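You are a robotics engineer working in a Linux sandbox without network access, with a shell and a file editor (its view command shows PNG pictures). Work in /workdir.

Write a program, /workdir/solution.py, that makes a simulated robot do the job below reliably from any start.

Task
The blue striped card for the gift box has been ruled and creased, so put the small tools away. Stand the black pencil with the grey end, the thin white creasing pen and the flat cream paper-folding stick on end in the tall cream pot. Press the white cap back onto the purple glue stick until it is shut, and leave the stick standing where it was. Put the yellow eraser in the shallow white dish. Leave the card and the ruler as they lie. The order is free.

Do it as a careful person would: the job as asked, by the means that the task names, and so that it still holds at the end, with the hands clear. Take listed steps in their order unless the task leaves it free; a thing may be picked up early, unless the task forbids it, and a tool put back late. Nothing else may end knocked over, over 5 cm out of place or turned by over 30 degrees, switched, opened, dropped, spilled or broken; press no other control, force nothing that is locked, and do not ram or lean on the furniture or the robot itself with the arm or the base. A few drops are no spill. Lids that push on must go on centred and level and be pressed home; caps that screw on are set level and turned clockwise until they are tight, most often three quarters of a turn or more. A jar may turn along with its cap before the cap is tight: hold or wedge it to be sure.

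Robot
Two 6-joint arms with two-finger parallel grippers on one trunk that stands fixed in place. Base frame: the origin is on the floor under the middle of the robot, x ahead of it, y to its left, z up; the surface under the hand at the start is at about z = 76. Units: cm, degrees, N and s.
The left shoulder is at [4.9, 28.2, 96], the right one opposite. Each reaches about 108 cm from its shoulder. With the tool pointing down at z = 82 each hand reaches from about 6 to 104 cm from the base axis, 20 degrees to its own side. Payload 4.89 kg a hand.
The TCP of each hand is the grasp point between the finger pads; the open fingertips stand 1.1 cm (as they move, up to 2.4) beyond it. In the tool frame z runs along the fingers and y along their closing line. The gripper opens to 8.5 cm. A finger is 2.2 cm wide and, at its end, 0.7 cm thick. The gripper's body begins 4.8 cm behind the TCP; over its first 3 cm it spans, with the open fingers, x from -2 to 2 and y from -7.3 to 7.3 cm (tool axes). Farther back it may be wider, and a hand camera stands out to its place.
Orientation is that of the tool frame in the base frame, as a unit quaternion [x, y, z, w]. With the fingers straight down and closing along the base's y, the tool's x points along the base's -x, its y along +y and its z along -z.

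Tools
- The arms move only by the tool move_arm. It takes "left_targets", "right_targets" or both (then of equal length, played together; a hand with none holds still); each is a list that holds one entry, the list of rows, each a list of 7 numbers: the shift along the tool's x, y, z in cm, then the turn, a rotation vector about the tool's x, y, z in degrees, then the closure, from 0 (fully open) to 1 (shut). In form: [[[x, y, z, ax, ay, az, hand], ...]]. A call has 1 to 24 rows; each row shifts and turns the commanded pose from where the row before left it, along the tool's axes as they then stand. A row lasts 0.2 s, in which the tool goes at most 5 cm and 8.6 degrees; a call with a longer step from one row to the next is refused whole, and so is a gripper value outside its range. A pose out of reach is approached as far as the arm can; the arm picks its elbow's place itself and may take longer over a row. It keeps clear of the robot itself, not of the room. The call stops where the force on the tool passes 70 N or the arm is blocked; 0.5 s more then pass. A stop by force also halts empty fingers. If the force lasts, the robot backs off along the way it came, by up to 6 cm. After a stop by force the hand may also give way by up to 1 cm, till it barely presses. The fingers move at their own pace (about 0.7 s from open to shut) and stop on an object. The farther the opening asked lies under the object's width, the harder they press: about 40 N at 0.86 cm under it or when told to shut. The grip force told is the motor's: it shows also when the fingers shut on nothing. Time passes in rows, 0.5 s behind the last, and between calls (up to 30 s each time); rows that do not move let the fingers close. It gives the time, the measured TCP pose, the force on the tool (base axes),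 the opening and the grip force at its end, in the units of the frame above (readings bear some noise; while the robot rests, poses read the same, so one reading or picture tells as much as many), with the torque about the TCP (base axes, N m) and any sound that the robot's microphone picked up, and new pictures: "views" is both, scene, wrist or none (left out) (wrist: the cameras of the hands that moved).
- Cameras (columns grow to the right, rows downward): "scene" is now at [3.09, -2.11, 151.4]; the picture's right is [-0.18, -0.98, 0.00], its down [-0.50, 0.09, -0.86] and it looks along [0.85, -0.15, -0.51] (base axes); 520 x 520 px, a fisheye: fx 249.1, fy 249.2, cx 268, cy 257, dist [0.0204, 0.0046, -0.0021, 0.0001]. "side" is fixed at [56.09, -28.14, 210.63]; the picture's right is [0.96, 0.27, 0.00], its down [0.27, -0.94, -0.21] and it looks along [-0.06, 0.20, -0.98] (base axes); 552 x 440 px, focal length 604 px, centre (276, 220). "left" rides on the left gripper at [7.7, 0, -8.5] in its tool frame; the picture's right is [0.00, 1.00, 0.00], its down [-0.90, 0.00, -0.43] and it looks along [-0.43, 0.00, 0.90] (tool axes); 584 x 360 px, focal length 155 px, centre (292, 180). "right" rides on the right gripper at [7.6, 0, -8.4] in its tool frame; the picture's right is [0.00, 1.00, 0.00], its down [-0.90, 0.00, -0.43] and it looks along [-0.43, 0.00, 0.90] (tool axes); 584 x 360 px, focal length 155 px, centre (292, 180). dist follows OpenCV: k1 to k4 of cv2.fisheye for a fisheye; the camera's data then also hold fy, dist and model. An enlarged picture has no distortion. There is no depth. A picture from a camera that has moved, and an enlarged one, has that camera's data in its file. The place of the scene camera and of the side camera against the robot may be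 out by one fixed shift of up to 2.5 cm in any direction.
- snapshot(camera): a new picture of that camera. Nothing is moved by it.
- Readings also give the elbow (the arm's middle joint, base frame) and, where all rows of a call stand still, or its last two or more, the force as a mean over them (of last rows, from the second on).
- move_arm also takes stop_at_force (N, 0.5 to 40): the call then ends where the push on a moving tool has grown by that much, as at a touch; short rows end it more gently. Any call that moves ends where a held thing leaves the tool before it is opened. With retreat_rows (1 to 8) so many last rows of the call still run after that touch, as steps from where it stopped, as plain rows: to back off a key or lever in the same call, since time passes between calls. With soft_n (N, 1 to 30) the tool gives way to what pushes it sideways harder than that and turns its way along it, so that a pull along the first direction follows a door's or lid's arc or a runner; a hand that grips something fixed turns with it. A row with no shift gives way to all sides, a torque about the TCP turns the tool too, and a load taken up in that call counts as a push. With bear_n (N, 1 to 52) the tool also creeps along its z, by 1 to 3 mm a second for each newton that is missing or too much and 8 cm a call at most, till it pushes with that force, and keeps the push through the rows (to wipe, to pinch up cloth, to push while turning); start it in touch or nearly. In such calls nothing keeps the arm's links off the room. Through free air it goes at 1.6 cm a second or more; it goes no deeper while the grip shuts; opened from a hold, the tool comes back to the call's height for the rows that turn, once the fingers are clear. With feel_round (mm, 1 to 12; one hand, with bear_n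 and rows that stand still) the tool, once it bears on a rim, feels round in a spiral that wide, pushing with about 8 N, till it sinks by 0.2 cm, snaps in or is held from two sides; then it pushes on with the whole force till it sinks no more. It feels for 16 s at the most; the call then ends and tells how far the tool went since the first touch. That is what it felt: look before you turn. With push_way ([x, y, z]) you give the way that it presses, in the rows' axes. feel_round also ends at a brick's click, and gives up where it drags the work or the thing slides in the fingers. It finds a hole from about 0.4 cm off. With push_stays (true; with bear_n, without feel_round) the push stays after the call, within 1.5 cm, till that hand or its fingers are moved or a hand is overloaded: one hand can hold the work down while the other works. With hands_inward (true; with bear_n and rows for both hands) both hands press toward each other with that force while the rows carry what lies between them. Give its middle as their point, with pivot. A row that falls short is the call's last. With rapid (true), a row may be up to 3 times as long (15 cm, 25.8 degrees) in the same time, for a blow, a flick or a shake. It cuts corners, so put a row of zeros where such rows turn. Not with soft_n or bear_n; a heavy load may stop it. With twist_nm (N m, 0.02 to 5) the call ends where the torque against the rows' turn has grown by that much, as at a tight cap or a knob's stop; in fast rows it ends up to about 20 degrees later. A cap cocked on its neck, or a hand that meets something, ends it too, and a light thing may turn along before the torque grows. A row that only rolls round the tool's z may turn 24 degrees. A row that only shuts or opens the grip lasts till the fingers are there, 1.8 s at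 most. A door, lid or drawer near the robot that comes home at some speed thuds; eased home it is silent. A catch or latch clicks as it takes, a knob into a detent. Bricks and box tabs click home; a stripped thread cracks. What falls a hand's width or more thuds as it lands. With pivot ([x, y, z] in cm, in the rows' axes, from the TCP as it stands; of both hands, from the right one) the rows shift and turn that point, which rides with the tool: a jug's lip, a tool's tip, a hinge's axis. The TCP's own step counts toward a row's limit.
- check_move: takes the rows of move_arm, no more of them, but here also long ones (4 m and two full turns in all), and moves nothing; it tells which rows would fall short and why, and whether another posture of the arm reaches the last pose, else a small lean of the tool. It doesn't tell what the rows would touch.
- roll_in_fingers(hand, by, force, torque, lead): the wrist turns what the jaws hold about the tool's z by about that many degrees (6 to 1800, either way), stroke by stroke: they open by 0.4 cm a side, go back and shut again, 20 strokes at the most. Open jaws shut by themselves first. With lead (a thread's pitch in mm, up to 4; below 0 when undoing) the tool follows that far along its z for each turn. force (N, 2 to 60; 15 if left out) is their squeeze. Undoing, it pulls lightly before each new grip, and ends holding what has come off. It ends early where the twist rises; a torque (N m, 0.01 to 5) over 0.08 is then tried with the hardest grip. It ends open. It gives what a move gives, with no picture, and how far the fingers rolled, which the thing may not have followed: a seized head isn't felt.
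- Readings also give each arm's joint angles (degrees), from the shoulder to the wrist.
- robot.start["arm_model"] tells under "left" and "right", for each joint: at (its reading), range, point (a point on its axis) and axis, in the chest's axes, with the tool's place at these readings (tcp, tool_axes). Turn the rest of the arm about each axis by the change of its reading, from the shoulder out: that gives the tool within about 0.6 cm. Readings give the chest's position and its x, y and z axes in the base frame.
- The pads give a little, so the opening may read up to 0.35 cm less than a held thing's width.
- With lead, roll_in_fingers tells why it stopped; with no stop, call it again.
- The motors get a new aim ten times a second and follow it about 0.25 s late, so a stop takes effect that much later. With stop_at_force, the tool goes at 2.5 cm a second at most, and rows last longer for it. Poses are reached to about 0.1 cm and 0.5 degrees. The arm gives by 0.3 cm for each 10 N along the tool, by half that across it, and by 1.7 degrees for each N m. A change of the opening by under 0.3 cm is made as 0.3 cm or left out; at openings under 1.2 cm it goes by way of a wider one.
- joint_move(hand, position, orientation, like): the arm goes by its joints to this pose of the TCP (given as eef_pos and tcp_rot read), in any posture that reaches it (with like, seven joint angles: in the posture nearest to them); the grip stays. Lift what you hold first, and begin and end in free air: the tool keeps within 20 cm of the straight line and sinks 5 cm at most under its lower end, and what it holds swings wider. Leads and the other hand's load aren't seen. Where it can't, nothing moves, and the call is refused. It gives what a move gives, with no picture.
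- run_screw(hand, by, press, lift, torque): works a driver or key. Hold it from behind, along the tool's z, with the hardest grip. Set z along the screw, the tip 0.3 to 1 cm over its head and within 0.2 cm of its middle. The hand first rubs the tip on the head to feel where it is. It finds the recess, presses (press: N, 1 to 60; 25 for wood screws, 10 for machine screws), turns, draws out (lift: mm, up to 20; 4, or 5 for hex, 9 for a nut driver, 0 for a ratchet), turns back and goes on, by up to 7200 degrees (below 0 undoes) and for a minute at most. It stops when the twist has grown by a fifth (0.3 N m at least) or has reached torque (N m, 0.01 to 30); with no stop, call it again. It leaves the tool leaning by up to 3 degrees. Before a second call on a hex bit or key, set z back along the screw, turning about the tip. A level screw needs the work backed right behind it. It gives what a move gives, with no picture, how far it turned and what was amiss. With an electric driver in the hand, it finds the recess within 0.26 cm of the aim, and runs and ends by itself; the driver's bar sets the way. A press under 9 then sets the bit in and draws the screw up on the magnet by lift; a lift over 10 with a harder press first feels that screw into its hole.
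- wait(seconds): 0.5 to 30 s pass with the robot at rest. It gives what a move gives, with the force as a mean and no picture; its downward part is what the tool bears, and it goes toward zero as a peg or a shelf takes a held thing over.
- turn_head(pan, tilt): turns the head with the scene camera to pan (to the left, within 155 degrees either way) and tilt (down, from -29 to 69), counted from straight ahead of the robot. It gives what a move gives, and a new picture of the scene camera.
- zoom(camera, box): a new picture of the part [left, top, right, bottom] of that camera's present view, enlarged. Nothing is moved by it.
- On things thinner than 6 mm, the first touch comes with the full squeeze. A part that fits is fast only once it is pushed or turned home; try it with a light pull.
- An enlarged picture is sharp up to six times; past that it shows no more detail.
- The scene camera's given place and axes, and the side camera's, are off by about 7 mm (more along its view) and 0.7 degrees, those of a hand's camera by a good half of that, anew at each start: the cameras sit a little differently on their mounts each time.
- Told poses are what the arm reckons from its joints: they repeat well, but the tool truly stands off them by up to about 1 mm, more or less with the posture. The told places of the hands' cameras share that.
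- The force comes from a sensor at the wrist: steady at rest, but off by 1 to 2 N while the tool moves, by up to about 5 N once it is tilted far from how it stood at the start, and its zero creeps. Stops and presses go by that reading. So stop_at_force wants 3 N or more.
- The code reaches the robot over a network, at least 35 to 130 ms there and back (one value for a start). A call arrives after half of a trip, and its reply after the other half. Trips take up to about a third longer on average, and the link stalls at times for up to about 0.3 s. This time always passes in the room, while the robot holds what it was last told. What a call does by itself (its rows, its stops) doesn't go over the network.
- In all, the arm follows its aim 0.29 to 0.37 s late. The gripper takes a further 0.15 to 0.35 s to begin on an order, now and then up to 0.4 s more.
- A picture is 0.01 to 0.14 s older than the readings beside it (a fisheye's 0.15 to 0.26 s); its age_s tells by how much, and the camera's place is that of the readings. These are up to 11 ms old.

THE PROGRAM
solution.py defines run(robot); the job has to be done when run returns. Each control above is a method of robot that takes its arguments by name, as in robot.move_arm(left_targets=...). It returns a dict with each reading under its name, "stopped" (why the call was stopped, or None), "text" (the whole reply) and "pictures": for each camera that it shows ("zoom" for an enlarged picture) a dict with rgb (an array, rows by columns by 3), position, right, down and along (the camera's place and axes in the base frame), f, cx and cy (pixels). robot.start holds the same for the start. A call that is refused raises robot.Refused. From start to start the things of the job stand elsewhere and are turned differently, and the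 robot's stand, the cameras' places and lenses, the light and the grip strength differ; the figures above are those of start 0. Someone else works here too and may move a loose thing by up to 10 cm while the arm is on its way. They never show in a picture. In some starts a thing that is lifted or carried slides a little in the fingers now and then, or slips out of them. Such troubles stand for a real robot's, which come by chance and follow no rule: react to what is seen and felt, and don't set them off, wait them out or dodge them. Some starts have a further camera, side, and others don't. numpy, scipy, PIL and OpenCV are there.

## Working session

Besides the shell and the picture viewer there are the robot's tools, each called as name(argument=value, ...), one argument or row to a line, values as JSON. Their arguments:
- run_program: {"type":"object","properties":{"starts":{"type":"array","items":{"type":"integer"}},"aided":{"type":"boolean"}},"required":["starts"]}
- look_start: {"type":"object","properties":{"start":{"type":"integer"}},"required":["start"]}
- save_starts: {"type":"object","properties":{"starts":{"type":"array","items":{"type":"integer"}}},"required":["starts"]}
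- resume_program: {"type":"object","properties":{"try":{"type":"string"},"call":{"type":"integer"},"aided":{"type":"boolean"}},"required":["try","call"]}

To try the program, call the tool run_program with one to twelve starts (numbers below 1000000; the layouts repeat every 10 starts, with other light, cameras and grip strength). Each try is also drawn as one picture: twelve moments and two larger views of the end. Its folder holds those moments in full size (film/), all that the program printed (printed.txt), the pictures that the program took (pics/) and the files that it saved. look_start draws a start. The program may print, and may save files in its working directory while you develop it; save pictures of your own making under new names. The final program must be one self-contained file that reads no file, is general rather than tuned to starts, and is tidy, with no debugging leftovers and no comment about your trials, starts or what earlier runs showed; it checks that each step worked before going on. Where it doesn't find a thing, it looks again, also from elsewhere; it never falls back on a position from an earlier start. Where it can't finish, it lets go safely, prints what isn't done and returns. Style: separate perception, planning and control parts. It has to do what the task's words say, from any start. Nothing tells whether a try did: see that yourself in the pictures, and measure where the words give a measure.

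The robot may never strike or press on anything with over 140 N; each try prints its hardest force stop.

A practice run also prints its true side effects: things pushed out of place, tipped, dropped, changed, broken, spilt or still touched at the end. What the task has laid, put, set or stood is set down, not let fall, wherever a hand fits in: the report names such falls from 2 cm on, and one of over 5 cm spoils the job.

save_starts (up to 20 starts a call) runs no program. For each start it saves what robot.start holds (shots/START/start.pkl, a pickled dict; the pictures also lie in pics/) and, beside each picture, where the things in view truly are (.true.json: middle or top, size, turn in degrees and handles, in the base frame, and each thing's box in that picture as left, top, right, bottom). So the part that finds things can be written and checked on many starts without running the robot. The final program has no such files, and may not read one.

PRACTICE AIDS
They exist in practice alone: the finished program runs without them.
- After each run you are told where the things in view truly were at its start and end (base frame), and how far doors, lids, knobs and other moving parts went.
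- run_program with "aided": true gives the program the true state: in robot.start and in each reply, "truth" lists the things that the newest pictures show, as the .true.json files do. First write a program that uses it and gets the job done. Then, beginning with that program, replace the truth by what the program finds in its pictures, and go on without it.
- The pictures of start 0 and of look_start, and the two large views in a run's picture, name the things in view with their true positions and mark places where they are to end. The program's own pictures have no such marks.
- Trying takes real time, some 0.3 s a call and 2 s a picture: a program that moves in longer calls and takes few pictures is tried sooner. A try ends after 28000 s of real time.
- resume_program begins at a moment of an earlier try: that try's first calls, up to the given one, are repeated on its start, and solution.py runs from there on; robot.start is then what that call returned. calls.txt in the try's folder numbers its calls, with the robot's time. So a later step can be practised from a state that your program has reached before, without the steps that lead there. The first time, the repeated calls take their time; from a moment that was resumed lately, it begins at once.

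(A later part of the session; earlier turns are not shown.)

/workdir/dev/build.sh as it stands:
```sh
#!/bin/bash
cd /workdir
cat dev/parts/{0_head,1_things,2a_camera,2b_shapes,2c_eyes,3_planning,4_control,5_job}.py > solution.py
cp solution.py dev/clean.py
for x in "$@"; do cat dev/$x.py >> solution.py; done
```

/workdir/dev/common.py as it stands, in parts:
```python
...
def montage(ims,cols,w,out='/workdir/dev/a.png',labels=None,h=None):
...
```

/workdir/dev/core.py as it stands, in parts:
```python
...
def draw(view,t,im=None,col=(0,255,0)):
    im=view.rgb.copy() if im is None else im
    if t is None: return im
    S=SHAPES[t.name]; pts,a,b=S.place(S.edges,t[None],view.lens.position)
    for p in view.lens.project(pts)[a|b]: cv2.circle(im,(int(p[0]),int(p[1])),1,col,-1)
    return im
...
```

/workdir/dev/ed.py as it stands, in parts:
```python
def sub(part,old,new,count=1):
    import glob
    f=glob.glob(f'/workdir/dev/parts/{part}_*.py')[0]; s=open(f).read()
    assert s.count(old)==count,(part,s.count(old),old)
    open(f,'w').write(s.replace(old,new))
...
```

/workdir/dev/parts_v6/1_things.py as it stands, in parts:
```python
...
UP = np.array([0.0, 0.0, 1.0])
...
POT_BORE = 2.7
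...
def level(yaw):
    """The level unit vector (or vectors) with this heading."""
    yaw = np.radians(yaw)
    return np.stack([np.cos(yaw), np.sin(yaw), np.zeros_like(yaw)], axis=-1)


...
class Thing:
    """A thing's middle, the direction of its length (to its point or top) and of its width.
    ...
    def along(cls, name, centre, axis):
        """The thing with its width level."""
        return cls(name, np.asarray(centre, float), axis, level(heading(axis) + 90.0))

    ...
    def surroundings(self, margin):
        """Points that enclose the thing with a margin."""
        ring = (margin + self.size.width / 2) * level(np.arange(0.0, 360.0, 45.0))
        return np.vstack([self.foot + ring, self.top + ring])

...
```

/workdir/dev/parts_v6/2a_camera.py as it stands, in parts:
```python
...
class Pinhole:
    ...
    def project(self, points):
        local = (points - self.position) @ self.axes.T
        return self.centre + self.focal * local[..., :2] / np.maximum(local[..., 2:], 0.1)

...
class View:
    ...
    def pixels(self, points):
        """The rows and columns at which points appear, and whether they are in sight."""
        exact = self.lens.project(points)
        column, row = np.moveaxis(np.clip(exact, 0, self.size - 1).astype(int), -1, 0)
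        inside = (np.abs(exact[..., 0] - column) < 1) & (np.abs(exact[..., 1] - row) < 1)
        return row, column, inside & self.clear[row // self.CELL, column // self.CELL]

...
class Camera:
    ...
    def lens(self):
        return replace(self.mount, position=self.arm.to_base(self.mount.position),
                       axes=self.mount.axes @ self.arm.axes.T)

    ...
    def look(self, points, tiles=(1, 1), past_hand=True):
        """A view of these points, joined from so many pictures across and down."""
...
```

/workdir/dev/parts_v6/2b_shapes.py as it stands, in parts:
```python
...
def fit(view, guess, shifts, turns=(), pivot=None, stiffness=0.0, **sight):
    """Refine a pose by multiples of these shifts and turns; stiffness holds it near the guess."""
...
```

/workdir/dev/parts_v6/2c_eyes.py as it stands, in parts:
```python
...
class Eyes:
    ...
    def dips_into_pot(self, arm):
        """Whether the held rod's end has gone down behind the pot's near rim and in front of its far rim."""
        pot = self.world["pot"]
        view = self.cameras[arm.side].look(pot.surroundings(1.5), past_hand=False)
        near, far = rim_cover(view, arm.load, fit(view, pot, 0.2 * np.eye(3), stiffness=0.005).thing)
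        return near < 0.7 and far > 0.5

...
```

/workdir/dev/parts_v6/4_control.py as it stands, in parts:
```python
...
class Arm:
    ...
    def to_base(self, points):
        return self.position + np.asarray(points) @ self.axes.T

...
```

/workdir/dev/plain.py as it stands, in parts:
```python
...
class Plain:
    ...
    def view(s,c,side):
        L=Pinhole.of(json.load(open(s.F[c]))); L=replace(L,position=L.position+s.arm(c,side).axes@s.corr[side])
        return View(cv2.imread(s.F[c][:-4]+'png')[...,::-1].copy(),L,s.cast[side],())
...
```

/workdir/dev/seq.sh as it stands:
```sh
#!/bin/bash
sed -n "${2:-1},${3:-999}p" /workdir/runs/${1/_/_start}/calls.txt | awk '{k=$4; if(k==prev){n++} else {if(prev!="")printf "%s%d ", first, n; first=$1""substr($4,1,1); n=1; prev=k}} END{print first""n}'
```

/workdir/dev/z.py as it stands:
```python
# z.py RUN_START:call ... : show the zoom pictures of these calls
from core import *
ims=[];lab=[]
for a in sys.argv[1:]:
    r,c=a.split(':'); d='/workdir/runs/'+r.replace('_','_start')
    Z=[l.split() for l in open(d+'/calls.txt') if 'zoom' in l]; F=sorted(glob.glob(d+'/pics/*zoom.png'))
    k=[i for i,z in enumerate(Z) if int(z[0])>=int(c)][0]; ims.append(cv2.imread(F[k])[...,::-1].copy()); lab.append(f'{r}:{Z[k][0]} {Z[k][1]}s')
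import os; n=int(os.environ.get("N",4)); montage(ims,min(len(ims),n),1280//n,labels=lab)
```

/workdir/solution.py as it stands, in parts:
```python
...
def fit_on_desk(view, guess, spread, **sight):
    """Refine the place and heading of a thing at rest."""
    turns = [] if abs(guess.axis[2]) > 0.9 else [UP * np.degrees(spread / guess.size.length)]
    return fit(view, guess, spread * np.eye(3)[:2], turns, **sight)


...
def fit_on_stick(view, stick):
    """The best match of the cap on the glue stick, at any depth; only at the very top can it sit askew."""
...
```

View /workdir/runs/032_start4505/film.png

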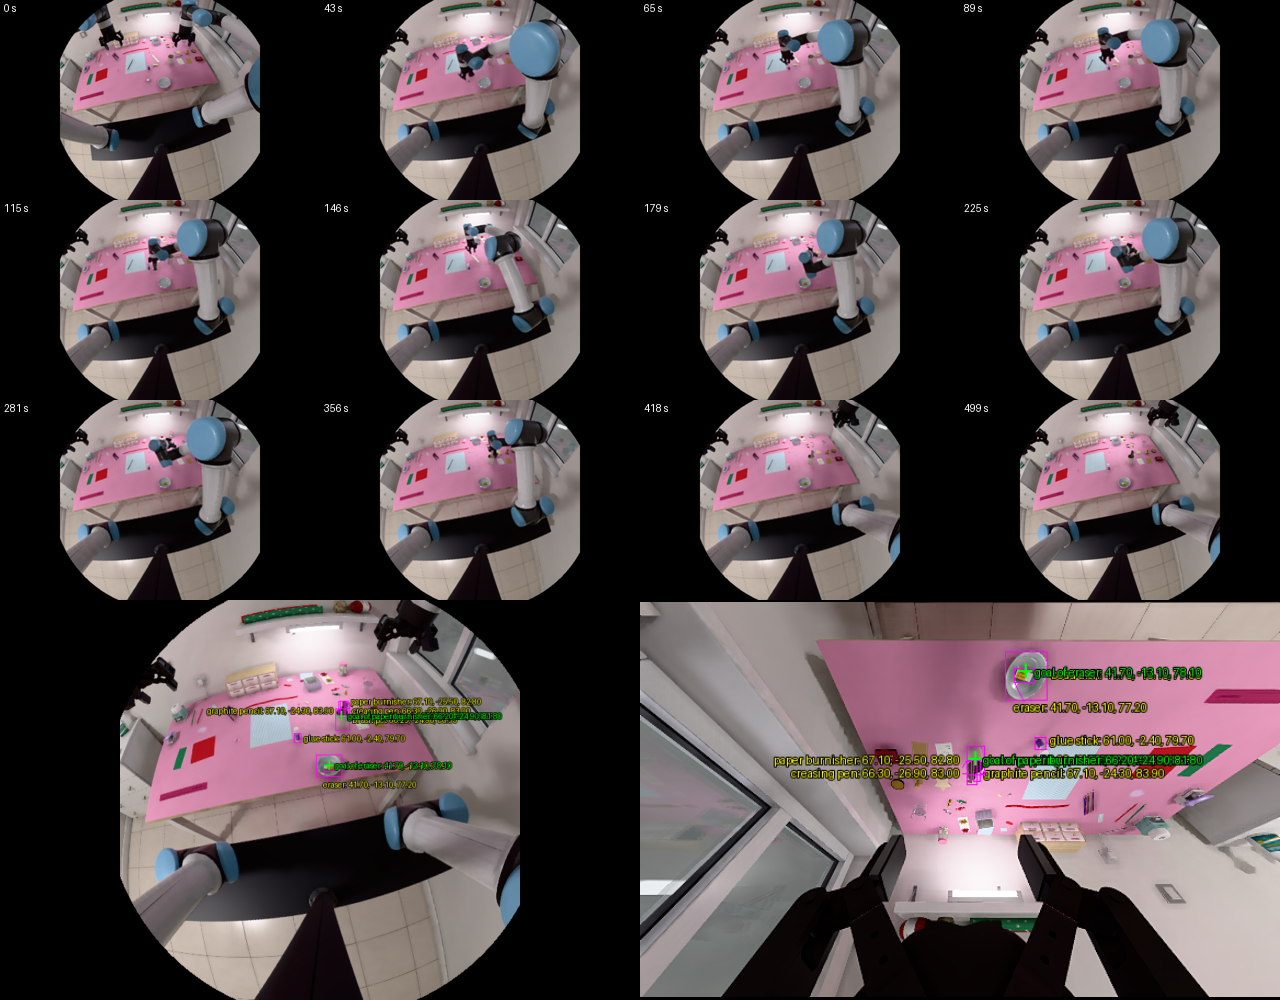

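```bash
cd /workdir/dev && export OMP_NUM_THREADS=1 OPENBLAS_NUM_THREADS=1 && N=5 python z.py $(for c in 153 154 155 156 158 159 161 162 163 165 166 169 170 172 173 174 176 177 180 181 182 184 185 189 190 191 193 194 199 200 201 202 204 205 209 210 211 213 214; do echo 032_4505:$c; done); sed -n 150,226p ../runs/032_start4505/calls.txt | awk '{printf "%s:%s%s ",$1,$2,substr($4,1,1)}'
```

```text
150:207.2m 151:208.9m 152:210.3m 153:210.5z 154:211.2z 155:211.7z 156:212.0z 157:218.0m 158:218.2z 159:218.6z 160:220.4m 161:220.5z 162:220.9z 163:221.3z 164:224.8m 165:225.0z 166:225.2z 167:227.4m 168:229.9m 169:230.1z 170:230.5z 171:232.3m 172:232.4z 173:232.9z 174:233.2z 175:236.8m 176:237.0z 177:237.2z 178:239.4m 179:241.3m 180:241.4z 181:241.9z 182:242.2z 183:245.8m 184:245.9z 185:246.1z 186:248.3m 187:250.2m 188:251.2m 189:251.4z 190:251.9z 191:252.2z 192:255.8m 193:255.9z 194:256.1z 195:258.4m 196:262.1m 197:265.5m 198:266.5m 199:266.7z 200:267.2z 201:267.5z 202:267.8z 203:271.3m 204:271.4z 205:271.6z 206:273.8m 207:277.8m 208:281.4m 209:281.5z 210:282.0z 211:282.3z 212:285.8m 213:285.9z 214:286.1z 215:288.3m 216:289.7m 217:293.3m 218:296.9m 219:298.9m 220:301.7m 221:303.5m 222:304.5m 223:309.6m 224:311.8m 225:313.2m 226:313.3z 
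```

View /workdir/dev/a.png

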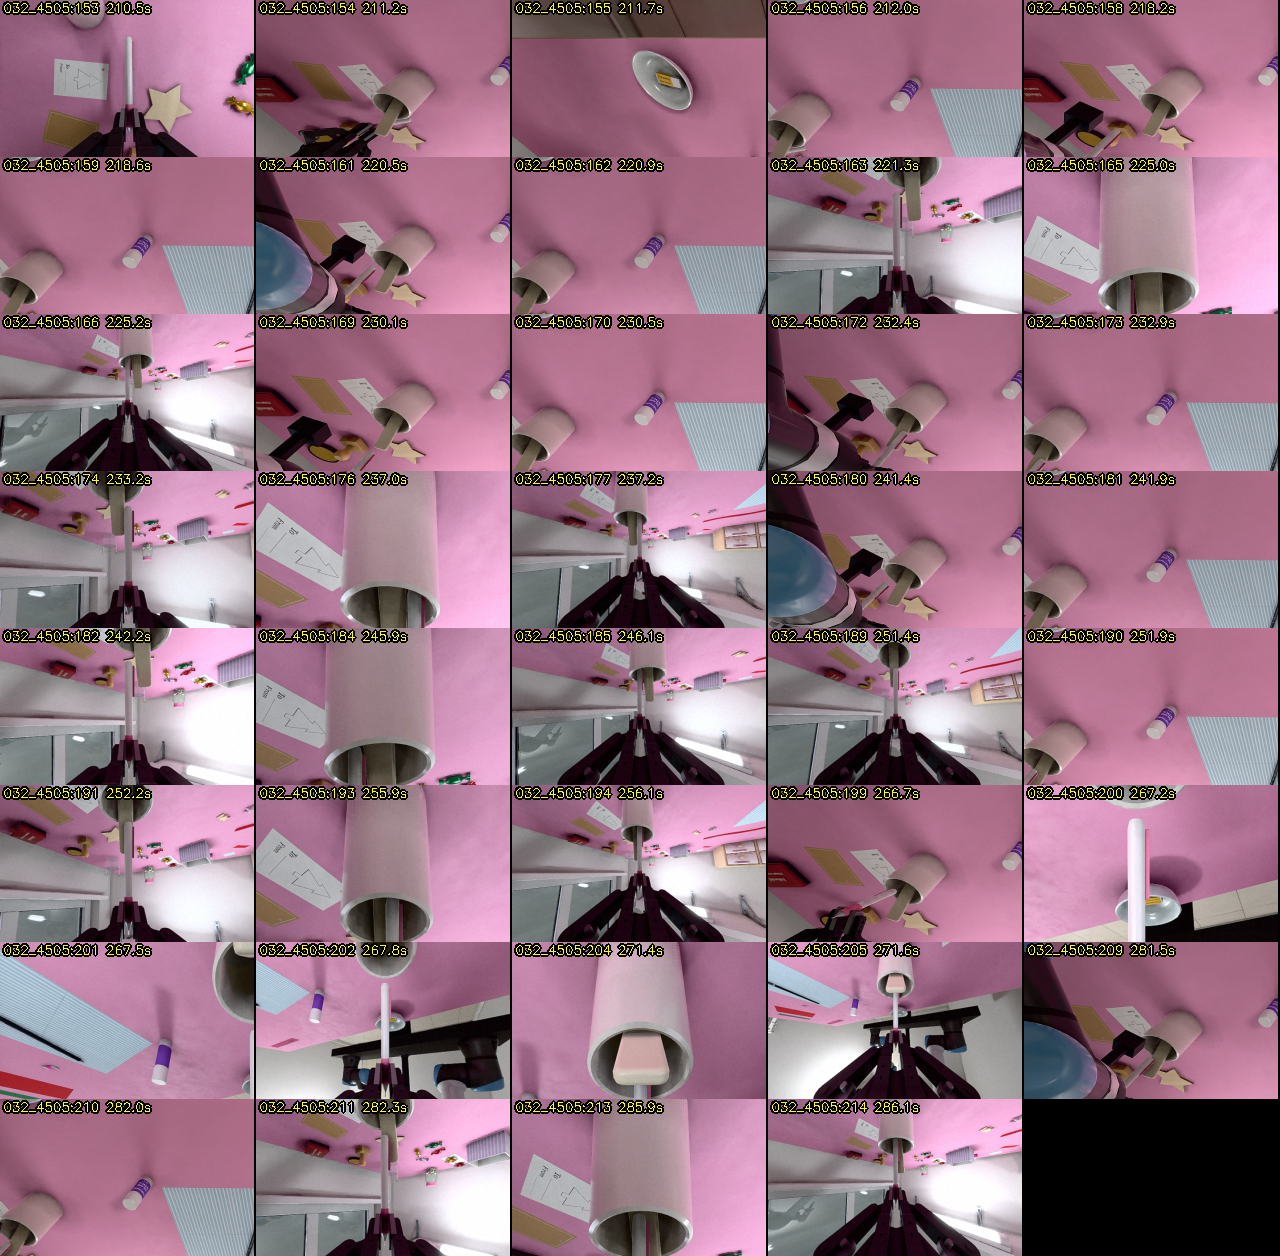

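```bash
cd /workdir/dev && export OMP_NUM_THREADS=1 OPENBLAS_NUM_THREADS=1 && cat > x1.py <<'E'
from plain import *
P=Plain('032_4505'); print(P.corr)
pot=Thing.along('pot',[66.2,-24.9,80.5],UP); ims=[]
for c in (165,176,184,193,204,213):
    v=P.view(c,'right'); m=fit(v,pot,0.2*np.eye(3),stiffness=0.005)
    ang=np.arange(360.); rim=m.thing.top+np.multiply.outer((POT_BORE,3.2),level(ang)); far=level(ang)@(v.lens.position-pot.top)<0
    print(c,round(m.score,2),m.thing.centre,'far rim in sight',v.pixels(rim)[2][:,far].mean(axis=1),'lowest row',v.lens.project(rim)[...,1].max(axis=1))
    ims.append(draw(v,m.thing))
montage(ims,3,420)
for r in '4000 4101 4202 4303 4404 4606 4707 4808 4909'.split(): print(r,Plain('032_'+r).corr)
E
python x1.py
```

```text
{'left': array([-0.17, -0.  ,  0.19]), 'right': array([ 0.86, -0.12, -0.44])}
165 0.8 [ 66.27 -25.08  80.49] far rim in sight [0.7  0.54] lowest row [363.37 368.91]
176 0.87 [ 66.34 -25.09  80.45] far rim in sight [0.66 0.52] lowest row [364.45 370.09]
184 0.81 [ 66.28 -25.11  80.48] far rim in sight [0.67 0.52] lowest row [364.19 369.64]
193 0.77 [ 66.31 -25.09  80.46] far rim in sight [0.82 0.6 ] lowest row [361.34 367.2 ]
204 0.64 [ 66.1  -24.94  80.49] far rim in sight [1.   0.69] lowest row [357.57 366.12]
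213 0.8 [ 66.32 -25.12  80.48] far rim in sight [0.69 0.54] lowest row [363.81 369.69]
4000 {'left': array([ 0.53,  0.33, -0.25]), 'right': array([-0.42, -0.19, -0.19])}
4101 {'left': array([ 0.1 , -0.14,  0.11]), 'right': array([ 0.34, -0.17, -0.64])}
4202 {'left': array([ 0.07,  0.02, -0.27]), 'right': array([ 0.07, -0.11, -0.16])}
4303 {'left': array([ 0.04, -0.48, -0.63]), 'right': array([-0.22,  0.14,  0.89])}
4404 {'left': array([-0.13,  0.43, -0.2 ]), 'right': array([ 0.19,  0.46, -0.27])}
4606 {'left': array([ 0.35, -0.25,  0.07]), 'right': array([ 0.06, -0.11, -0.39])}
4707 {'left': array([ 0.24, -0.2 ,  0.28]), 'right': array([-0.77,  0.06,  0.93])}
4808 {'left': array([-0.03, -0.05, -0.07]), 'right': array([ 0.2 ,  0.23, -0.15])}
4909 {'left': array([-0.29,  0.19, -0.02]), 'right': array([-0.3 ,  0.44, -0.21])}
```

View /workdir/dev/a.png

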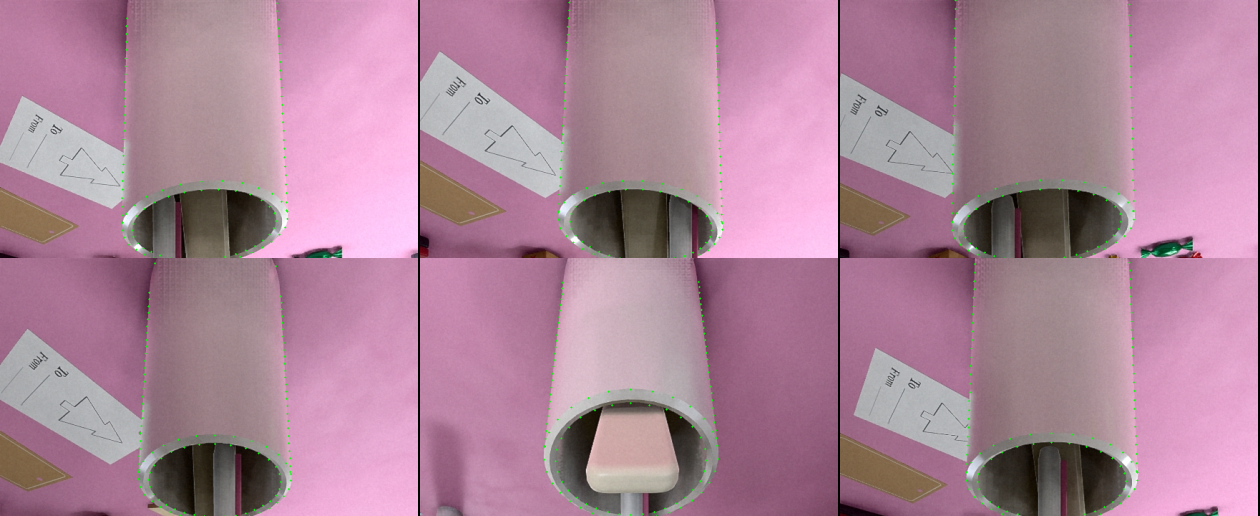

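```bash
cd /workdir/dev && export OMP_NUM_THREADS=1 OPENBLAS_NUM_THREADS=1 && python - <<'E'
from ed import *
sub('2a','position=self.arm.to_base(self.mount.position),','position=self.arm.to_base(self.mount.position + self.correction),')
sub('2c','''        view = self.cameras[arm.side].look(pot.surroundings(1.5), past_hand=False)
''','''        view = self.cameras[arm.side].look(pot.surroundings(1.5) + 0.8 * UP, past_hand=False)
''')
E
grep -n "\.lens\b" parts/2c_eyes.py | grep -v view.lens; grep -n "surroundings(" parts/*.py
```

```text
130:        for camera in sorted(self.cameras.values(), key=lambda camera: camera.lens.doubt(old.centre)):
parts/1_things.py:221:    def surroundings(self, margin):
parts/2b_shapes.py:233:    around = thing.surroundings(0.9)
parts/2c_eyes.py:38:            cv2.fillConvexPoly(known, cv2.convexHull(view.lens.project(thing.surroundings(0.9)).astype(np.int32)), 1)
parts/2c_eyes.py:132:                view = camera.look(old.surroundings(STRAY))
parts/2c_eyes.py:136:                desk, in_sight = view.colour_match(old.surroundings(-old.size.width / 4), "desk")
parts/2c_eyes.py:145:        view = self.cameras[arm.side].look(old.surroundings(1.5))
parts/2c_eyes.py:159:        view = self.cameras[arm.side].look(arm.load.surroundings(1.25 + arm.held.size.length / 10), past_hand=False)
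parts/2c_eyes.py:171:        view = self.cameras[arm.side].look(pot.surroundings(1.5) + 0.8 * UP, past_hand=False)
parts/2c_eyes.py:178:        reach = np.vstack([thing.surroundings(2.0), thing.top + grid((-5, 5), (-5, 5), [7]) * (home == "pot")])
```

```bash
cd /workdir/dev && export OMP_NUM_THREADS=1 OPENBLAS_NUM_THREADS=1 && for s in 4404 4606 4909; do ./seq.sh 032_$s; done; N=4 python z.py 032_4707:52 032_4707:53 032_4707:58 032_4707:60 032_4202:55 032_4202:56 032_4202:61 032_4808:61
```

```text
1m4 5z4 9m2 11z12 23m1 24z3 27m1 28z5 33m5 38z5 43m1 44z4 48m9 57z2 59m4 63z1 64m2 66z1 67m1 68z2 70m5 75z3 78m3 81z1 82m2 84z1 85m2 87z1 88m2 90z2 92m1 93z1 94m1 95z2 97m6 103z4 107m2 109z3 112m1 113z1 114m2 116z1 117m2 119z1 120m1 121z2 123m2 125z2 127m1 128z3 131m6 137z4 141m2 143z3 146m1 147z1 148m2 150z1 151m2 153z1 154m2 156z3 159m2 161z4 165m1 166z4 170m6 176z4 180m3 183z3 186m1 187z1 188m2 190z1 191m2 193z1 194m4 198z12 210m2
1m4 5z4 9m2 11z12 23m1 24z4 28m1 29z6 35m5 40z5 45m1 46z5 51m9 60z2 62m4 66z1 67m2 69z1 70m1 71z2 73m5 78z3 81m1 82z2 84m2 86z1 87m2 89z1 90m1 91z2 93m1 94z4 98m1 99z4 103m6 109z4 113m3 116z4 120m1 121z1 122m2 124z1 125m2 127z1 128m1 129z2 131m3 134z2 136m1 137z3 140m6 146z4 150m4 154z3 157m1 158z4 162m1 163z1 164m2 166z1 167m2 169z1 170m5 175z2 177m1 178z4 182m1 183z5 188m6 194z4 198m3 201z3 204m1 205z4 209m1 210z1 211m2 213z1 214m2 216z1 217m1 218z2 220m4 224z12 236m2
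1m4 5z4 9m2 11z12 23m1 24z3 27m1 28z5 33m5 38z4 42m1 43z3 46m9 55z2 57m4 61z1 62m3 65z1 66m1 67z2 69m5 74z3 77m2 79z3 82m2 84z1 85m2 87z1 88m2 90z2 92m1 93z1 94m1 95z1 96m3 99z1 100m1 101z2 103m6 109z4 113m3 116z3 119m1 120z1 121m2 123z1 124m2 126z1 127m1 128z2 130m2 132z2 134m1 135z3 138m6 144z4 148m3 151z2 153m1 154z3 157m1 158z1 159m2 161z1 162m2 164z1 165m1 166z2 168m1 169z2 171m2 173z2 175m2 177z3 180m6 186z4 190m3 193z3 196m1 197z1 198m2 200z1 201m2 203z1 204m1 205z2 207m4 211z12 223m2
```

View /workdir/dev/a.png

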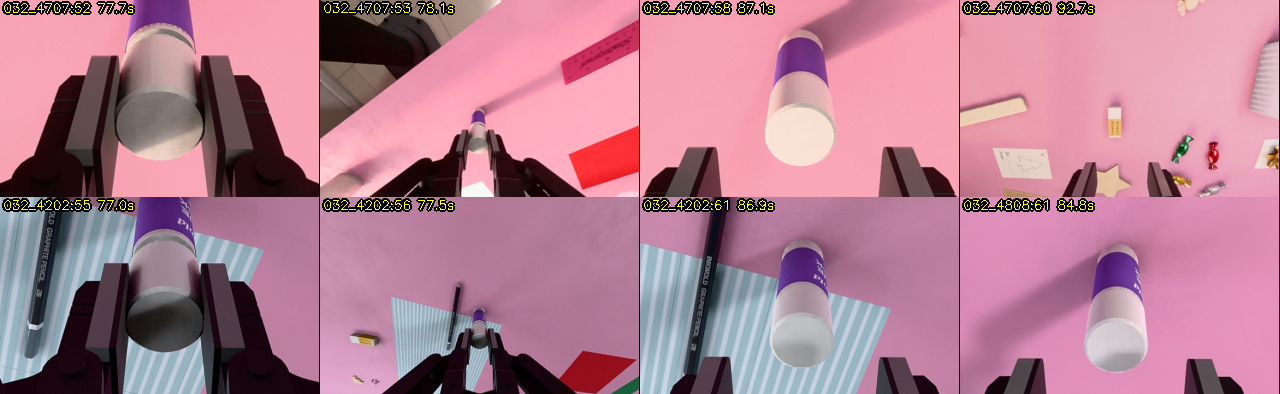

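```bash
cd /workdir/dev && export OMP_NUM_THREADS=1 OPENBLAS_NUM_THREADS=1 && cat > x1.py <<'E'
from plain import *
for r,c,xy in(('4707',58,(41.2,34.8)),('4202',61,(66.1,16.0)),('4808',61,(42.6,29.3))):
    P=Plain('032_'+r)
    for side in('left','right'):
        v=P.view(c,side); t=fit_on_desk(v,Thing.along('glue stick',[*xy,79.7],UP),0.5); m=fit_on_stick(v,t.thing)
        print(r,side,round(t.score,2),t.thing.centre[:2]-xy,round(m.score,2),round(m.thing.centre[2],2))
E
python x1.py; ./build.sh; awk 'length>120' ../solution.py | wc -l; diff final_v4.py ../solution.py; md5sum ../solution.py
```

```text
4707 left 0.69 [-0.65  0.08] 0.7 83.61
4707 right 0.77 [ 0.18 -0.1 ] 0.8 83.09
4202 left 0.84 [ 0.06 -0.03] 0.8 83.05
4202 right 0.82 [ 0.04 -0.16] 0.81 82.94
4808 left 0.82 [ 0.33 -0.16] 0.83 83.01
4808 right 0.81 [0.14 0.11] 0.83 83.05
0
482c482
<         return replace(self.mount, position=self.arm.to_base(self.mount.position),
---
>         return replace(self.mount, position=self.arm.to_base(self.mount.position + self.correction),
1066c1066
<         view = self.cameras[arm.side].look(pot.surroundings(1.5), past_hand=False)
---
>         view = self.cameras[arm.side].look(pot.surroundings(1.5) + 0.8 * UP, past_hand=False)
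690a3e74b4390a5f3eacd0b08fd1e45b  ../solution.py
```

run_program(
  starts=[5000,5101,5202,5303,5404,5505,5606,5707,5808,5909],
)

```text
start 5000: the program ran to its end; ended at 381 s after 229 calls; force stops 0; side effects: none; picture: runs/033_start5000/film.png
truly, at the start (base frame, cm): graphite pencil middle [72.1, 27.5, 76.4], turned -134.0 degrees; brush pot middle [47.7, 2.2, 80.5], turned -115.0 degrees; creasing pen middle [81.0, -9.4, 76.5], turned -104.0 degrees; paper burnisher middle [70.7, -11.5, 76.3], turned 72.0 degrees; glue stick middle [40.9, -3.5, 79.7], turned 127.0 degrees; eraser middle [66.6, 2.6, 76.5], turned -148.0 degrees; bead dish middle [51.9, -30.7, 77.9], turned 5.0 degrees; glue stick cap middle [48.0, 10.0, 77.2], turned -90.0 degrees; striped card middle [77.5, 20.4, 76.0], its own corners [[62.5, 31.4, 76.0], [62.3, 10.0, 76.0], [92.0, 9.6, 76.0], [92.2, 31.1, 76.0]], 100% lying open; gift tag middle [67.0, -26.0, 76.0], its own corners [[62.3, -23.4, 76.0], [62.8, -29.4, 76.0], [71.7, -28.6, 76.0], [71.2, -22.6, 76.0]], 100% lying open; gift tag middle [66.5, -35.5, 76.0], its own corners [[62.4, -32.0, 76.0], [61.7, -37.9, 76.0], [70.6, -39.0, 76.0], [71.3, -33.1, 76.0]], 100% lying open; bonbon charm middle [70.4, 39.0, 76.3], turned -117.0 degrees
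truly, at the end (base frame, cm): graphite pencil middle [47.6, 0.4, 83.3], turned 138.0 degrees; brush pot middle [47.7, 2.2, 80.5], turned -115.0 degrees; creasing pen middle [48.4, 0.7, 82.6], turned -177.0 degrees; paper burnisher middle [48.9, 2.7, 83.0], turned 172.0 degrees; glue stick middle [40.9, -3.6, 79.7], turned 125.0 degrees; eraser middle [51.8, -30.5, 77.2], turned -150.0 degrees; bead dish middle [51.9, -30.7, 77.9], turned 5.0 degrees
truly, parts that move: ink pad lid turns from 0 (shut) to 150 (open) degrees: -0 at the start, -0 to -0 on the way, -0 at the end
Setback with the pen: the left arm stopped: it fell short.

start 5101: the program ran to its end; ended at 333 s after 209 calls; force stops 0; side effects: none; picture: runs/033_start5101/film.png
truly, at the start (base frame, cm): graphite pencil middle [89.7, 9.3, 76.4], turned -60.0 degrees; brush pot middle [50.3, -13.2, 80.5], turned -79.0 degrees; creasing pen middle [75.2, -10.0, 76.5], turned 127.0 degrees; paper burnisher middle [77.6, -24.4, 76.3], turned 95.0 degrees; glue stick middle [43.4, -2.5, 79.7], turned -59.0 degrees; eraser middle [71.6, -28.5, 76.5], turned -144.0 degrees; bead dish middle [55.9, -41.8, 77.9], turned -54.0 degrees; glue stick cap middle [48.0, 0.0, 77.2], turned -90.0 degrees; gift tag middle [67.0, -36.0, 76.0], its own corners [[62.2, -33.4, 76.0], [62.8, -39.4, 76.0], [71.7, -38.6, 76.0], [71.2, -32.6, 76.0]], 100% lying open; gift tag middle [66.5, -45.5, 76.0], its own corners [[62.4, -42.0, 76.0], [61.7, -47.9, 76.0], [70.6, -49.0, 76.0], [71.3, -43.1, 76.0]], 100% lying open; star stamp middle [79.0, -48.0, 79.0], turned -98.0 degrees; ink pad lid middle [67.4, -58.0, 77.7], turned to -0.0 degrees (shut 0.0, open 150.0); wooden star middle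 [82.4, -38.0, 76.2], turned -90.0 degrees; ink pad middle [67.5, -58.0, 76.7], turned -90.0 degrees; striped card middle [77.5, 10.4, 76.0], its own corners [[62.5, 21.4, 76.0], [62.3, 0.0, 76.0], [92.0, -0.4, 76.0], [92.2, 21.1, 76.0]], 100% lying open; bonbon charm middle [70.4, 29.0, 76.3], turned -117.0 degrees
truly, at the end (base frame, cm): graphite pencil middle [52.2, -12.5, 83.7], turned 142.0 degrees; brush pot middle [50.3, -13.2, 80.5], turned -79.0 degrees; creasing pen middle [50.6, -15.2, 83.0], turned 166.0 degrees; paper burnisher middle [51.3, -13.6, 82.9], turned 151.0 degrees; glue stick middle [43.4, -2.5, 79.7], turned -61.0 degrees; eraser middle [55.9, -41.9, 77.2], turned -150.0 degrees; bead dish middle [55.9, -41.8, 77.9], turned -54.0 degrees
truly, parts that move: ink pad lid turns from 0 (shut) to 150 (open) degrees: -0 at the start, -0 to -0 on the way, -0 at the end

start 5202: the program ran to its end; ended at 326 s after 209 calls; force stops 0; side effects: none; picture: runs/033_start5202/film.png
truly, at the start (base frame, cm): graphite pencil middle [69.1, 11.5, 76.4], turned -179.0 degrees; brush pot middle [44.4, 3.3, 80.5], turned 15.0 degrees; creasing pen middle [66.5, -18.2, 76.5], turned 0.0 degrees; paper burnisher middle [75.0, -25.8, 76.3], turned -153.0 degrees; glue stick middle [66.1, 16.1, 79.7], turned -162.0 degrees; eraser middle [78.3, -5.8, 76.5], turned -88.0 degrees; bead dish middle [62.3, -38.1, 77.9], turned 15.0 degrees; glue stick cap middle [53.0, 0.0, 77.2], turned -90.0 degrees; bonbon charm middle [75.4, 29.0, 76.3], turned -117.0 degrees; striped card middle [82.5, 10.4, 76.0], its own corners [[67.5, 21.4, 76.0], [67.3, 0.0, 76.0], [97.0, -0.4, 76.0], [97.2, 21.1, 76.0]], 100% lying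 open; gift tag middle [72.0, -36.0, 76.0], its own corners [[67.2, -33.4, 76.0], [67.8, -39.4, 76.0], [76.7, -38.6, 76.0], [76.2, -32.6, 76.0]], 100% lying open
truly, at the end (base frame, cm): graphite pencil middle [45.4, 1.5, 83.6], turned 172.0 degrees; brush pot middle [44.4, 3.3, 80.5], turned 15.0 degrees; creasing pen middle [45.4, 4.4, 82.7], turned 164.0 degrees; paper burnisher middle [45.4, 2.9, 82.8], turned 167.0 degrees; glue stick middle [66.1, 16.0, 79.7], turned -161.0 degrees; eraser middle [62.0, -38.1, 77.2], turned -90.0 degrees; bead dish middle [62.3, -38.1, 77.9], turned 15.0 degrees
truly, parts that move: ink pad lid turns from 0 (shut) to 150 (open) degrees: -0 at the start, -0 to -0 on the way, -0 at the end

start 5303: the program ran to its end; ended at 387 s after 229 calls; force stops 0; side effects: none; picture: runs/033_start5303/film.png
truly, at the start (base frame, cm): graphite pencil middle [76.5, 29.2, 76.4], turned 158.0 degrees; brush pot middle [50.1, -4.9, 80.5], turned -156.0 degrees; creasing pen middle [64.8, -13.9, 76.5], turned -45.0 degrees; paper burnisher middle [70.3, 6.3, 76.3], turned 10.0 degrees; glue stick middle [55.5, 21.1, 79.7], turned -47.0 degrees; eraser middle [88.9, -8.7, 76.5], turned 43.0 degrees; bead dish middle [53.1, -36.3, 77.9], turned 126.0 degrees; gift tag middle [67.0, -26.0, 76.0], its own corners [[62.3, -23.4, 76.0], [62.8, -29.4, 76.0], [71.7, -28.6, 76.0], [71.2, -22.6, 76.0]], 100% lying open; gift tag middle [66.5, -35.5, 76.0], its own corners [[62.4, -32.0, 76.0], [61.7, -37.9, 76.0], [70.6, -39.0, 76.0], [71.3, -33.1, 76.0]], 100% lying open; glue stick cap middle [48.0, 10.0, 77.2], turned -90.0 degrees; star stamp middle [79.0, -38.0, 79.0], turned -98.0 degrees; wooden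 star middle [82.4, -28.0, 76.2], turned -90.0 degrees; ink pad lid middle [67.4, -48.0, 77.7], turned to -0.0 degrees (shut 0.0, open 150.0); ink pad middle [67.5, -48.0, 76.7], turned -90.0 degrees; bonbon charm middle [70.4, 39.0, 76.3], turned -117.0 degrees; striped card middle [77.5, 20.4, 76.0], its own corners [[62.5, 31.4, 76.0], [62.3, 10.0, 76.0], [92.0, 9.6, 76.0], [92.2, 31.1, 76.0]], 100% lying open
truly, at the end (base frame, cm): graphite pencil middle [50.4, -3.4, 83.3], turned -148.0 degrees; brush pot middle [50.1, -4.9, 80.5], turned -156.0 degrees; creasing pen middle [51.4, -5.8, 82.9], turned 13.0 degrees; paper burnisher middle [51.3, -4.3, 83.0], turned 7.0 degrees; glue stick middle [55.5, 21.1, 79.7], turned -46.0 degrees; eraser middle [53.1, -36.7, 77.2], turned 150.0 degrees; bead dish middle [53.1, -36.3, 77.9], turned 126.0 degrees
truly, parts that move: ink pad lid turns from 0 (shut) to 150 (open) degrees: -0 at the start, -0 to -0 on the way, -0 at the end
Setback with the eraser: the eraser has gone from its place.

start 5404: the program ran to its end; ended at 431 s after 260 calls; force stops 0; side effects: none; picture: runs/033_start5404/film.png
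truly, at the start (base frame, cm): graphite pencil middle [79.6, 11.2, 76.4], turned 147.0 degrees; brush pot middle [54.9, 9.3, 80.5], turned 45.0 degrees; creasing pen middle [72.7, -13.8, 76.5], turned 173.0 degrees; paper burnisher middle [73.0, -21.0, 76.3], turned 25.0 degrees; glue stick middle [65.9, 1.1, 79.7], turned 112.0 degrees; eraser middle [86.0, -16.3, 76.5], turned -42.0 degrees; bead dish middle [42.6, -26.5, 77.9], turned 47.0 degrees; glue stick cap middle [48.0, 5.0, 77.2], turned -90.0 degrees; gift tag middle [67.0, -31.0, 76.0], its own corners [[62.2, -28.4, 76.0], [62.8, -34.4, 76.0], [71.7, -33.6, 76.0], [71.2, -27.6, 76.0]], 100% lying open; gift tag middle [66.5, -40.5, 76.0], its own corners [[62.4, -37.0, 76.0], [61.7, -42.9, 76.0], [70.6, -44.0, 76.0], [71.3, -38.1, 76.0]], 100% lying open; striped card middle [77.5, 15.4, 76.0], its own corners [[62.5, 26.4, 76.0], [62.3, 5.0, 76.0], [92.0, 4.6, 76.0], [92.2, 26.1, 76.0]], 100% lying open; star stamp middle [79.0, -43.0, 79.0], turned -98.0 degrees; bonbon charm middle [70.4, 34.0, 76.3], turned -117.0 degrees; wooden star middle [82.4, -33.0, 76.2], turned -90.0 degrees; ink pad lid middle [67.4, -53.0, 77.7], turned to -0.0 degrees (shut 0.0, open 150.0); ink pad middle [67.5, -53.0, 76.7], turned -90.0 degrees
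truly, at the end (base frame, cm): graphite pencil middle [53.6, 10.3, 83.4], turned 178.0 degrees; brush pot middle [54.9, 9.3, 80.5], turned 45.0 degrees; creasing pen middle [53.8, 8.9, 82.5], turned 76.0 degrees; paper burnisher middle [56.2, 9.2, 82.9], turned -152.0 degrees; glue stick middle [65.9, 1.1, 79.7], turned 114.0 degrees; eraser middle [42.6, -26.6, 77.2], turned -30.0 degrees; bead dish middle [42.6, -26.5, 77.9], turned 47.0 degrees
truly, parts that move: ink pad lid turns from 0 (shut) to 150 (open) degrees: -0 at the start, -0 to -0 on the way, -0 at the end
Setback with the pencil: the right hand has no way to where its load belongs.

start 5505: the program ran to its end; ended at 331 s after 215 calls; force stops 0; side effects: none; picture: runs/033_start5505/film.png
truly, at the start (base frame, cm): graphite pencil middle [74.1, 15.9, 76.4], turned 157.0 degrees; brush pot middle [66.2, -24.9, 80.5], turned 78.0 degrees; creasing pen middle [75.2, -36.2, 76.5], turned -80.0 degrees; paper burnisher middle [75.7, -11.2, 76.3], turned -160.0 degrees; glue stick middle [61.1, -2.5, 79.7], turned -138.0 degrees; eraser middle [65.9, -9.5, 76.5], turned 75.0 degrees; bead dish middle [41.7, -13.1, 77.9], turned -38.0 degrees; gift tag middle [67.0, -36.0, 76.0], its own corners [[62.2, -33.4, 76.0], [62.8, -39.4, 76.0], [71.7, -38.6, 76.0], [71.2, -32.6, 76.0]], 100% lying open; gift tag middle [66.5, -45.5, 76.0], its own corners [[62.4, -42.0, 76.0], [61.7, -47.9, 76.0], [70.6, -49.0, 76.0], [71.3, -43.1, 76.0]], 100% lying open; star stamp middle [79.0, -48.0, 79.0], turned -98.0 degrees; glue stick cap middle [48.0, 0.0, 77.2], turned -90.0 degrees; wooden star middle [82.4, -38.0, 76.2], turned -90.0 degrees; ink pad lid middle [67.4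, -58.0, 77.7], turned to -0.0 degrees (shut 0.0, open 150.0); ink pad middle [67.5, -58.0, 76.7], turned -90.0 degrees; striped card middle [77.5, 10.4, 76.0], its own corners [[62.5, 21.4, 76.0], [62.3, 0.0, 76.0], [92.0, -0.4, 76.0], [92.2, 21.1, 76.0]], 100% lying open; gold paint pan middle [82.0, -58.0, 76.5], turned -90.0 degrees
truly, at the end (base frame, cm): graphite pencil middle [68.1, -23.6, 83.9], turned 146.0 degrees; brush pot middle [66.2, -24.9, 80.5], turned 78.0 degrees; creasing pen middle [67.0, -26.3, 82.9], turned -23.0 degrees; paper burnisher middle [67.4, -24.8, 82.9], turned 157.0 degrees; glue stick middle [61.2, -2.5, 79.7], turned -136.0 degrees; eraser middle [41.8, -13.1, 77.2], turned 75.0 degrees; bead dish middle [41.7, -13.1, 77.9], turned -38.0 degrees
truly, parts that move: ink pad lid turns from 0 (shut) to 150 (open) degrees: -0 at the start, -0 to -0 on the way, -0 at the end

start 5606: the program ran to its end; ended at 355 s after 227 calls; force stops 0; side effects: none; picture: runs/033_start5606/film.png
truly, at the start (base frame, cm): graphite pencil middle [69.9, 15.9, 76.4], turned 106.0 degrees; brush pot middle [53.9, 12.3, 80.5], turned 102.0 degrees; creasing pen middle [69.6, -15.8, 76.5], turned 40.0 degrees; paper burnisher middle [73.7, -2.6, 76.3], turned -36.0 degrees; glue stick middle [37.2, 14.9, 79.7], turned 36.0 degrees; eraser middle [84.1, -32.0, 76.5], turned -101.0 degrees; bead dish middle [56.0, -8.4, 77.9], turned 3.0 degrees; gift tag middle [62.0, -31.0, 76.0], its own corners [[57.2, -28.4, 76.0], [57.8, -34.4, 76.0], [66.7, -33.6, 76.0], [66.2, -27.6, 76.0]], 100% lying open; gift tag middle [61.5, -40.5, 76.0], its own corners [[57.4, -37.0, 76.0], [56.7, -42.9, 76.0], [65.6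, -44.0, 76.0], [66.3, -38.1, 76.0]], 100% lying open; bonbon charm middle [65.4, 34.0, 76.3], turned -117.0 degrees; star stamp middle [74.0, -43.0, 79.0], turned -98.0 degrees; wooden star middle [77.4, -33.0, 76.2], turned -90.0 degrees; striped card middle [72.5, 15.4, 76.0], its own corners [[57.5, 26.4, 76.0], [57.3, 5.0, 76.0], [87.0, 4.6, 76.0], [87.2, 26.1, 76.0]], 100% lying open; glue stick cap middle [43.0, 5.0, 77.2], turned -90.0 degrees; ink pad lid middle [62.4, -53.0, 77.7], turned to -0.0 degrees (shut 0.0, open 150.0); ink pad middle [62.5, -53.0, 76.7], turned -90.0 degrees
truly, at the end (base frame, cm): graphite pencil middle [55.5, 11.1, 83.5], turned -159.0 degrees; brush pot middle [53.9, 12.3, 80.5], turned 102.0 degrees; creasing pen middle [55.6, 11.9, 82.8], turned -148.0 degrees; paper burnisher middle [54.7, 13.1, 82.9], turned -151.0 degrees; glue stick middle [37.2, 15.0, 79.7], turned 37.0 degrees; eraser middle [56.0, -8.5, 77.2], turned -105.0 degrees; bead dish middle [56.0, -8.4, 77.9], turned 3.0 degrees
truly, parts that move: ink pad lid turns from 0 (shut) to 150 (open) degrees: -0 at the start, -0 to -0 on the way, -0 at the end

start 5707: the program ran to its end; ended at 330 s after 208 calls; force stops 0; side effects: none; picture: runs/033_start5707/film.png
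truly, at the start (base frame, cm): graphite pencil middle [81.7, 7.0, 76.4], turned -158.0 degrees; brush pot middle [40.9, -2.7, 80.5], turned -136.0 degrees; creasing pen middle [54.9, -6.6, 76.5], turned -69.0 degrees; paper burnisher middle [57.1, -22.7, 76.3], turned -160.0 degrees; glue stick middle [41.2, 34.7, 79.7], turned 105.0 degrees; eraser middle [77.1, -21.3, 76.5], turned 97.0 degrees; bead dish middle [42.4, -26.1, 77.9], turned 172.0 degrees; gift tag middle [62.0, -31.0, 76.0], its own corners [[57.2, -28.4, 76.0], [57.8, -34.4, 76.0], [66.7, -33.6, 76.0], [66.2, -27.6, 76.0]], 100% lying open; bonbon charm middle [65.4, 34.0, 76.3], turned -117.0 degrees; glue stick cap middle [43.0, 5.0, 77.2], turned -90.0 degrees; gift tag middle [61.5, -40.5, 76.0], its own corners [[57.4, -37.0, 76.0], [56.7, -42.9, 76.0], [65.6, -44.0, 76.0], [66.3, -38.1, 76.0]], 100% lying open; wooden star middle [77.4, -33.0, 76.2], turned -90.0 degrees; striped card middle [72.5, 15.4, 76.0], its own corners [[57.5, 26.4, 76.0], [57.3, 5.0, 76.0], [87.0, 4.6, 76.0], [87.2, 26.1, 76.0]], 100% lying open; star stamp middle [74.0, -43.0, 79.0], turned -98.0 degrees
truly, at the end (base frame, cm): graphite pencil middle [48.2, -1.2, 83.8], turned -18.0 degrees; brush pot middle [46.4, -2.3, 80.5], turned -135.0 degrees; creasing pen middle [47.3, -3.9, 83.1], turned -5.0 degrees; paper burnisher middle [47.5, -2.4, 82.9], turned 169.0 degrees; glue stick middle [41.4, 34.7, 79.7], turned 105.0 degrees; eraser middle [42.9, -26.1, 77.2], turned 105.0 degrees; bead dish middle [42.4, -26.1, 77.9], turned 172.0 degrees; glue stick cap middle [41.4, 34.7, 83.1], turned -30.0 degrees
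truly, parts that move: ink pad lid turns from 0 (shut) to 150 (open) degrees: -0 at the start, -0 to -0 on the way, -0 at the end; spare drawer slides from 0 (shut) to 90 (open) mm: 0 at the start, 0 to 0 on the way, 0 at the end

start 5808: the program ran to its end; ended at 307 s after 196 calls; force stops 0; side effects: none; picture: runs/033_start5808/film.png
truly, at the start (base frame, cm): graphite pencil middle [66.0, 22.8, 76.4], turned 170.0 degrees; brush pot middle [47.9, -6.8, 80.5], turned 55.0 degrees; creasing pen middle [64.3, -5.4, 76.5], turned -101.0 degrees; paper burnisher middle [74.2, -17.6, 76.3], turned 85.0 degrees; glue stick middle [42.7, 29.3, 79.7], turned 169.0 degrees; eraser middle [71.0, 6.3, 76.5], turned -15.0 degrees; bead dish middle [42.0, -32.8, 77.9], turned 151.0 degrees; gift tag middle [67.0, -26.0, 76.0], its own corners [[62.3, -23.4, 76.0], [62.8, -29.4, 76.0], [71.7, -28.6, 76.0], [71.2, -22.6, 76.0]], 100% lying open; glue stick cap middle [48.0, 10.0, 77.2], turned -90.0 degrees; gift tag middle [66.5, -35.5, 76.0], its own corners [[62.4, -32.0, 76.0], [61.7, -37.9, 76.0], [70.6, -39.0, 76.0], [71.3, -33.1, 76.0]], 100% lying open
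truly, at the end (base frame, cm): graphite pencil middle [49.7, -5.8, 83.6], turned 146.0 degrees; brush pot middle [47.9, -6.8, 80.5], turned 55.0 degrees; creasing pen middle [47.9, -8.5, 82.6], turned 158.0 degrees; paper burnisher middle [49.0, -7.1, 82.9], turned -25.0 degrees; glue stick middle [42.6, 29.4, 79.7], turned 167.0 degrees; eraser middle [41.9, -32.6, 77.2], turned -15.0 degrees; bead dish middle [42.0, -32.8, 77.9], turned 151.0 degrees; glue stick cap middle [42.6, 29.4, 83.1], turned -135.0 degrees
truly, parts that move: ink pad lid turns from 0 (shut) to 150 (open) degrees: -0 at the start, -0 to -0 on the way, -0 at the end

start 5909: the program ran to its end; ended at 416 s after 248 calls; force stops 0; side effects: none; picture: runs/033_start5909/film.png
truly, at the start (base frame, cm): graphite pencil middle [64.8, 0.5, 76.4], turned 4.0 degrees; brush pot middle [43.3, -33.4, 80.5], turned -141.0 degrees; creasing pen middle [64.7, -11.6, 76.5], turned -63.0 degrees; paper burnisher middle [71.9, -23.0, 76.3], turned -82.0 degrees; glue stick middle [56.0, 6.9, 79.7], turned 167.0 degrees; eraser middle [69.5, -34.0, 76.5], turned -112.0 degrees; bead dish middle [38.0, -16.2, 77.9], turned -98.0 degrees; gift tag middle [62.0, -36.0, 76.0], its own corners [[57.2, -33.4, 76.0], [57.8, -39.4, 76.0], [66.7, -38.6, 76.0], [66.2, -32.6, 76.0]], 100% lying open; gift tag middle [61.5, -45.5, 76.0], its own corners [[57.4, -42.0, 76.0], [56.7, -47.9, 76.0], [65.6, -49.0, 76.0], [66.3, -43.1, 76.0]], 100% lying open; glue stick cap middle [43.0, 0.0, 77.2], turned -90.0 degrees; star stamp middle [74.0, -48.0, 79.0], turned -98.0 degrees; striped card middle [72.5, 10.4, 76.0], its own corners [[57.5, 21.4, 76.0], [57.3, 0.0, 76.0],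 [87.0, -0.4, 76.0], [87.2, 21.1, 76.0]], 100% lying open; ink pad lid middle [62.4, -58.0, 77.7], turned to -0.0 degrees (shut 0.0, open 150.0); wooden star middle [77.4, -38.0, 76.2], turned -90.0 degrees; bonbon charm middle [65.4, 29.0, 76.3], turned -117.0 degrees; ink pad middle [62.5, -58.0, 76.7], turned -90.0 degrees
truly, at the end (base frame, cm): graphite pencil middle [44.5, -35.0, 83.7], turned -97.0 degrees; brush pot middle [43.3, -33.4, 80.5], turned -141.0 degrees; creasing pen middle [43.6, -35.2, 83.0], turned 49.0 degrees; paper burnisher middle [42.4, -34.3, 83.0], turned -117.0 degrees; glue stick middle [56.0, 6.9, 79.7], turned 169.0 degrees; eraser middle [38.1, -16.4, 77.2], turned -120.0 degrees; bead dish middle [38.0, -16.2, 77.9], turned -98.0 degrees
truly, parts that move: ink pad lid turns from 0 (shut) to 150 (open) degrees: -0 at the start, -0 to -0 on the way, -0 at the end
Setback with the pencil: the right hand has no way to where its load belongs.
```

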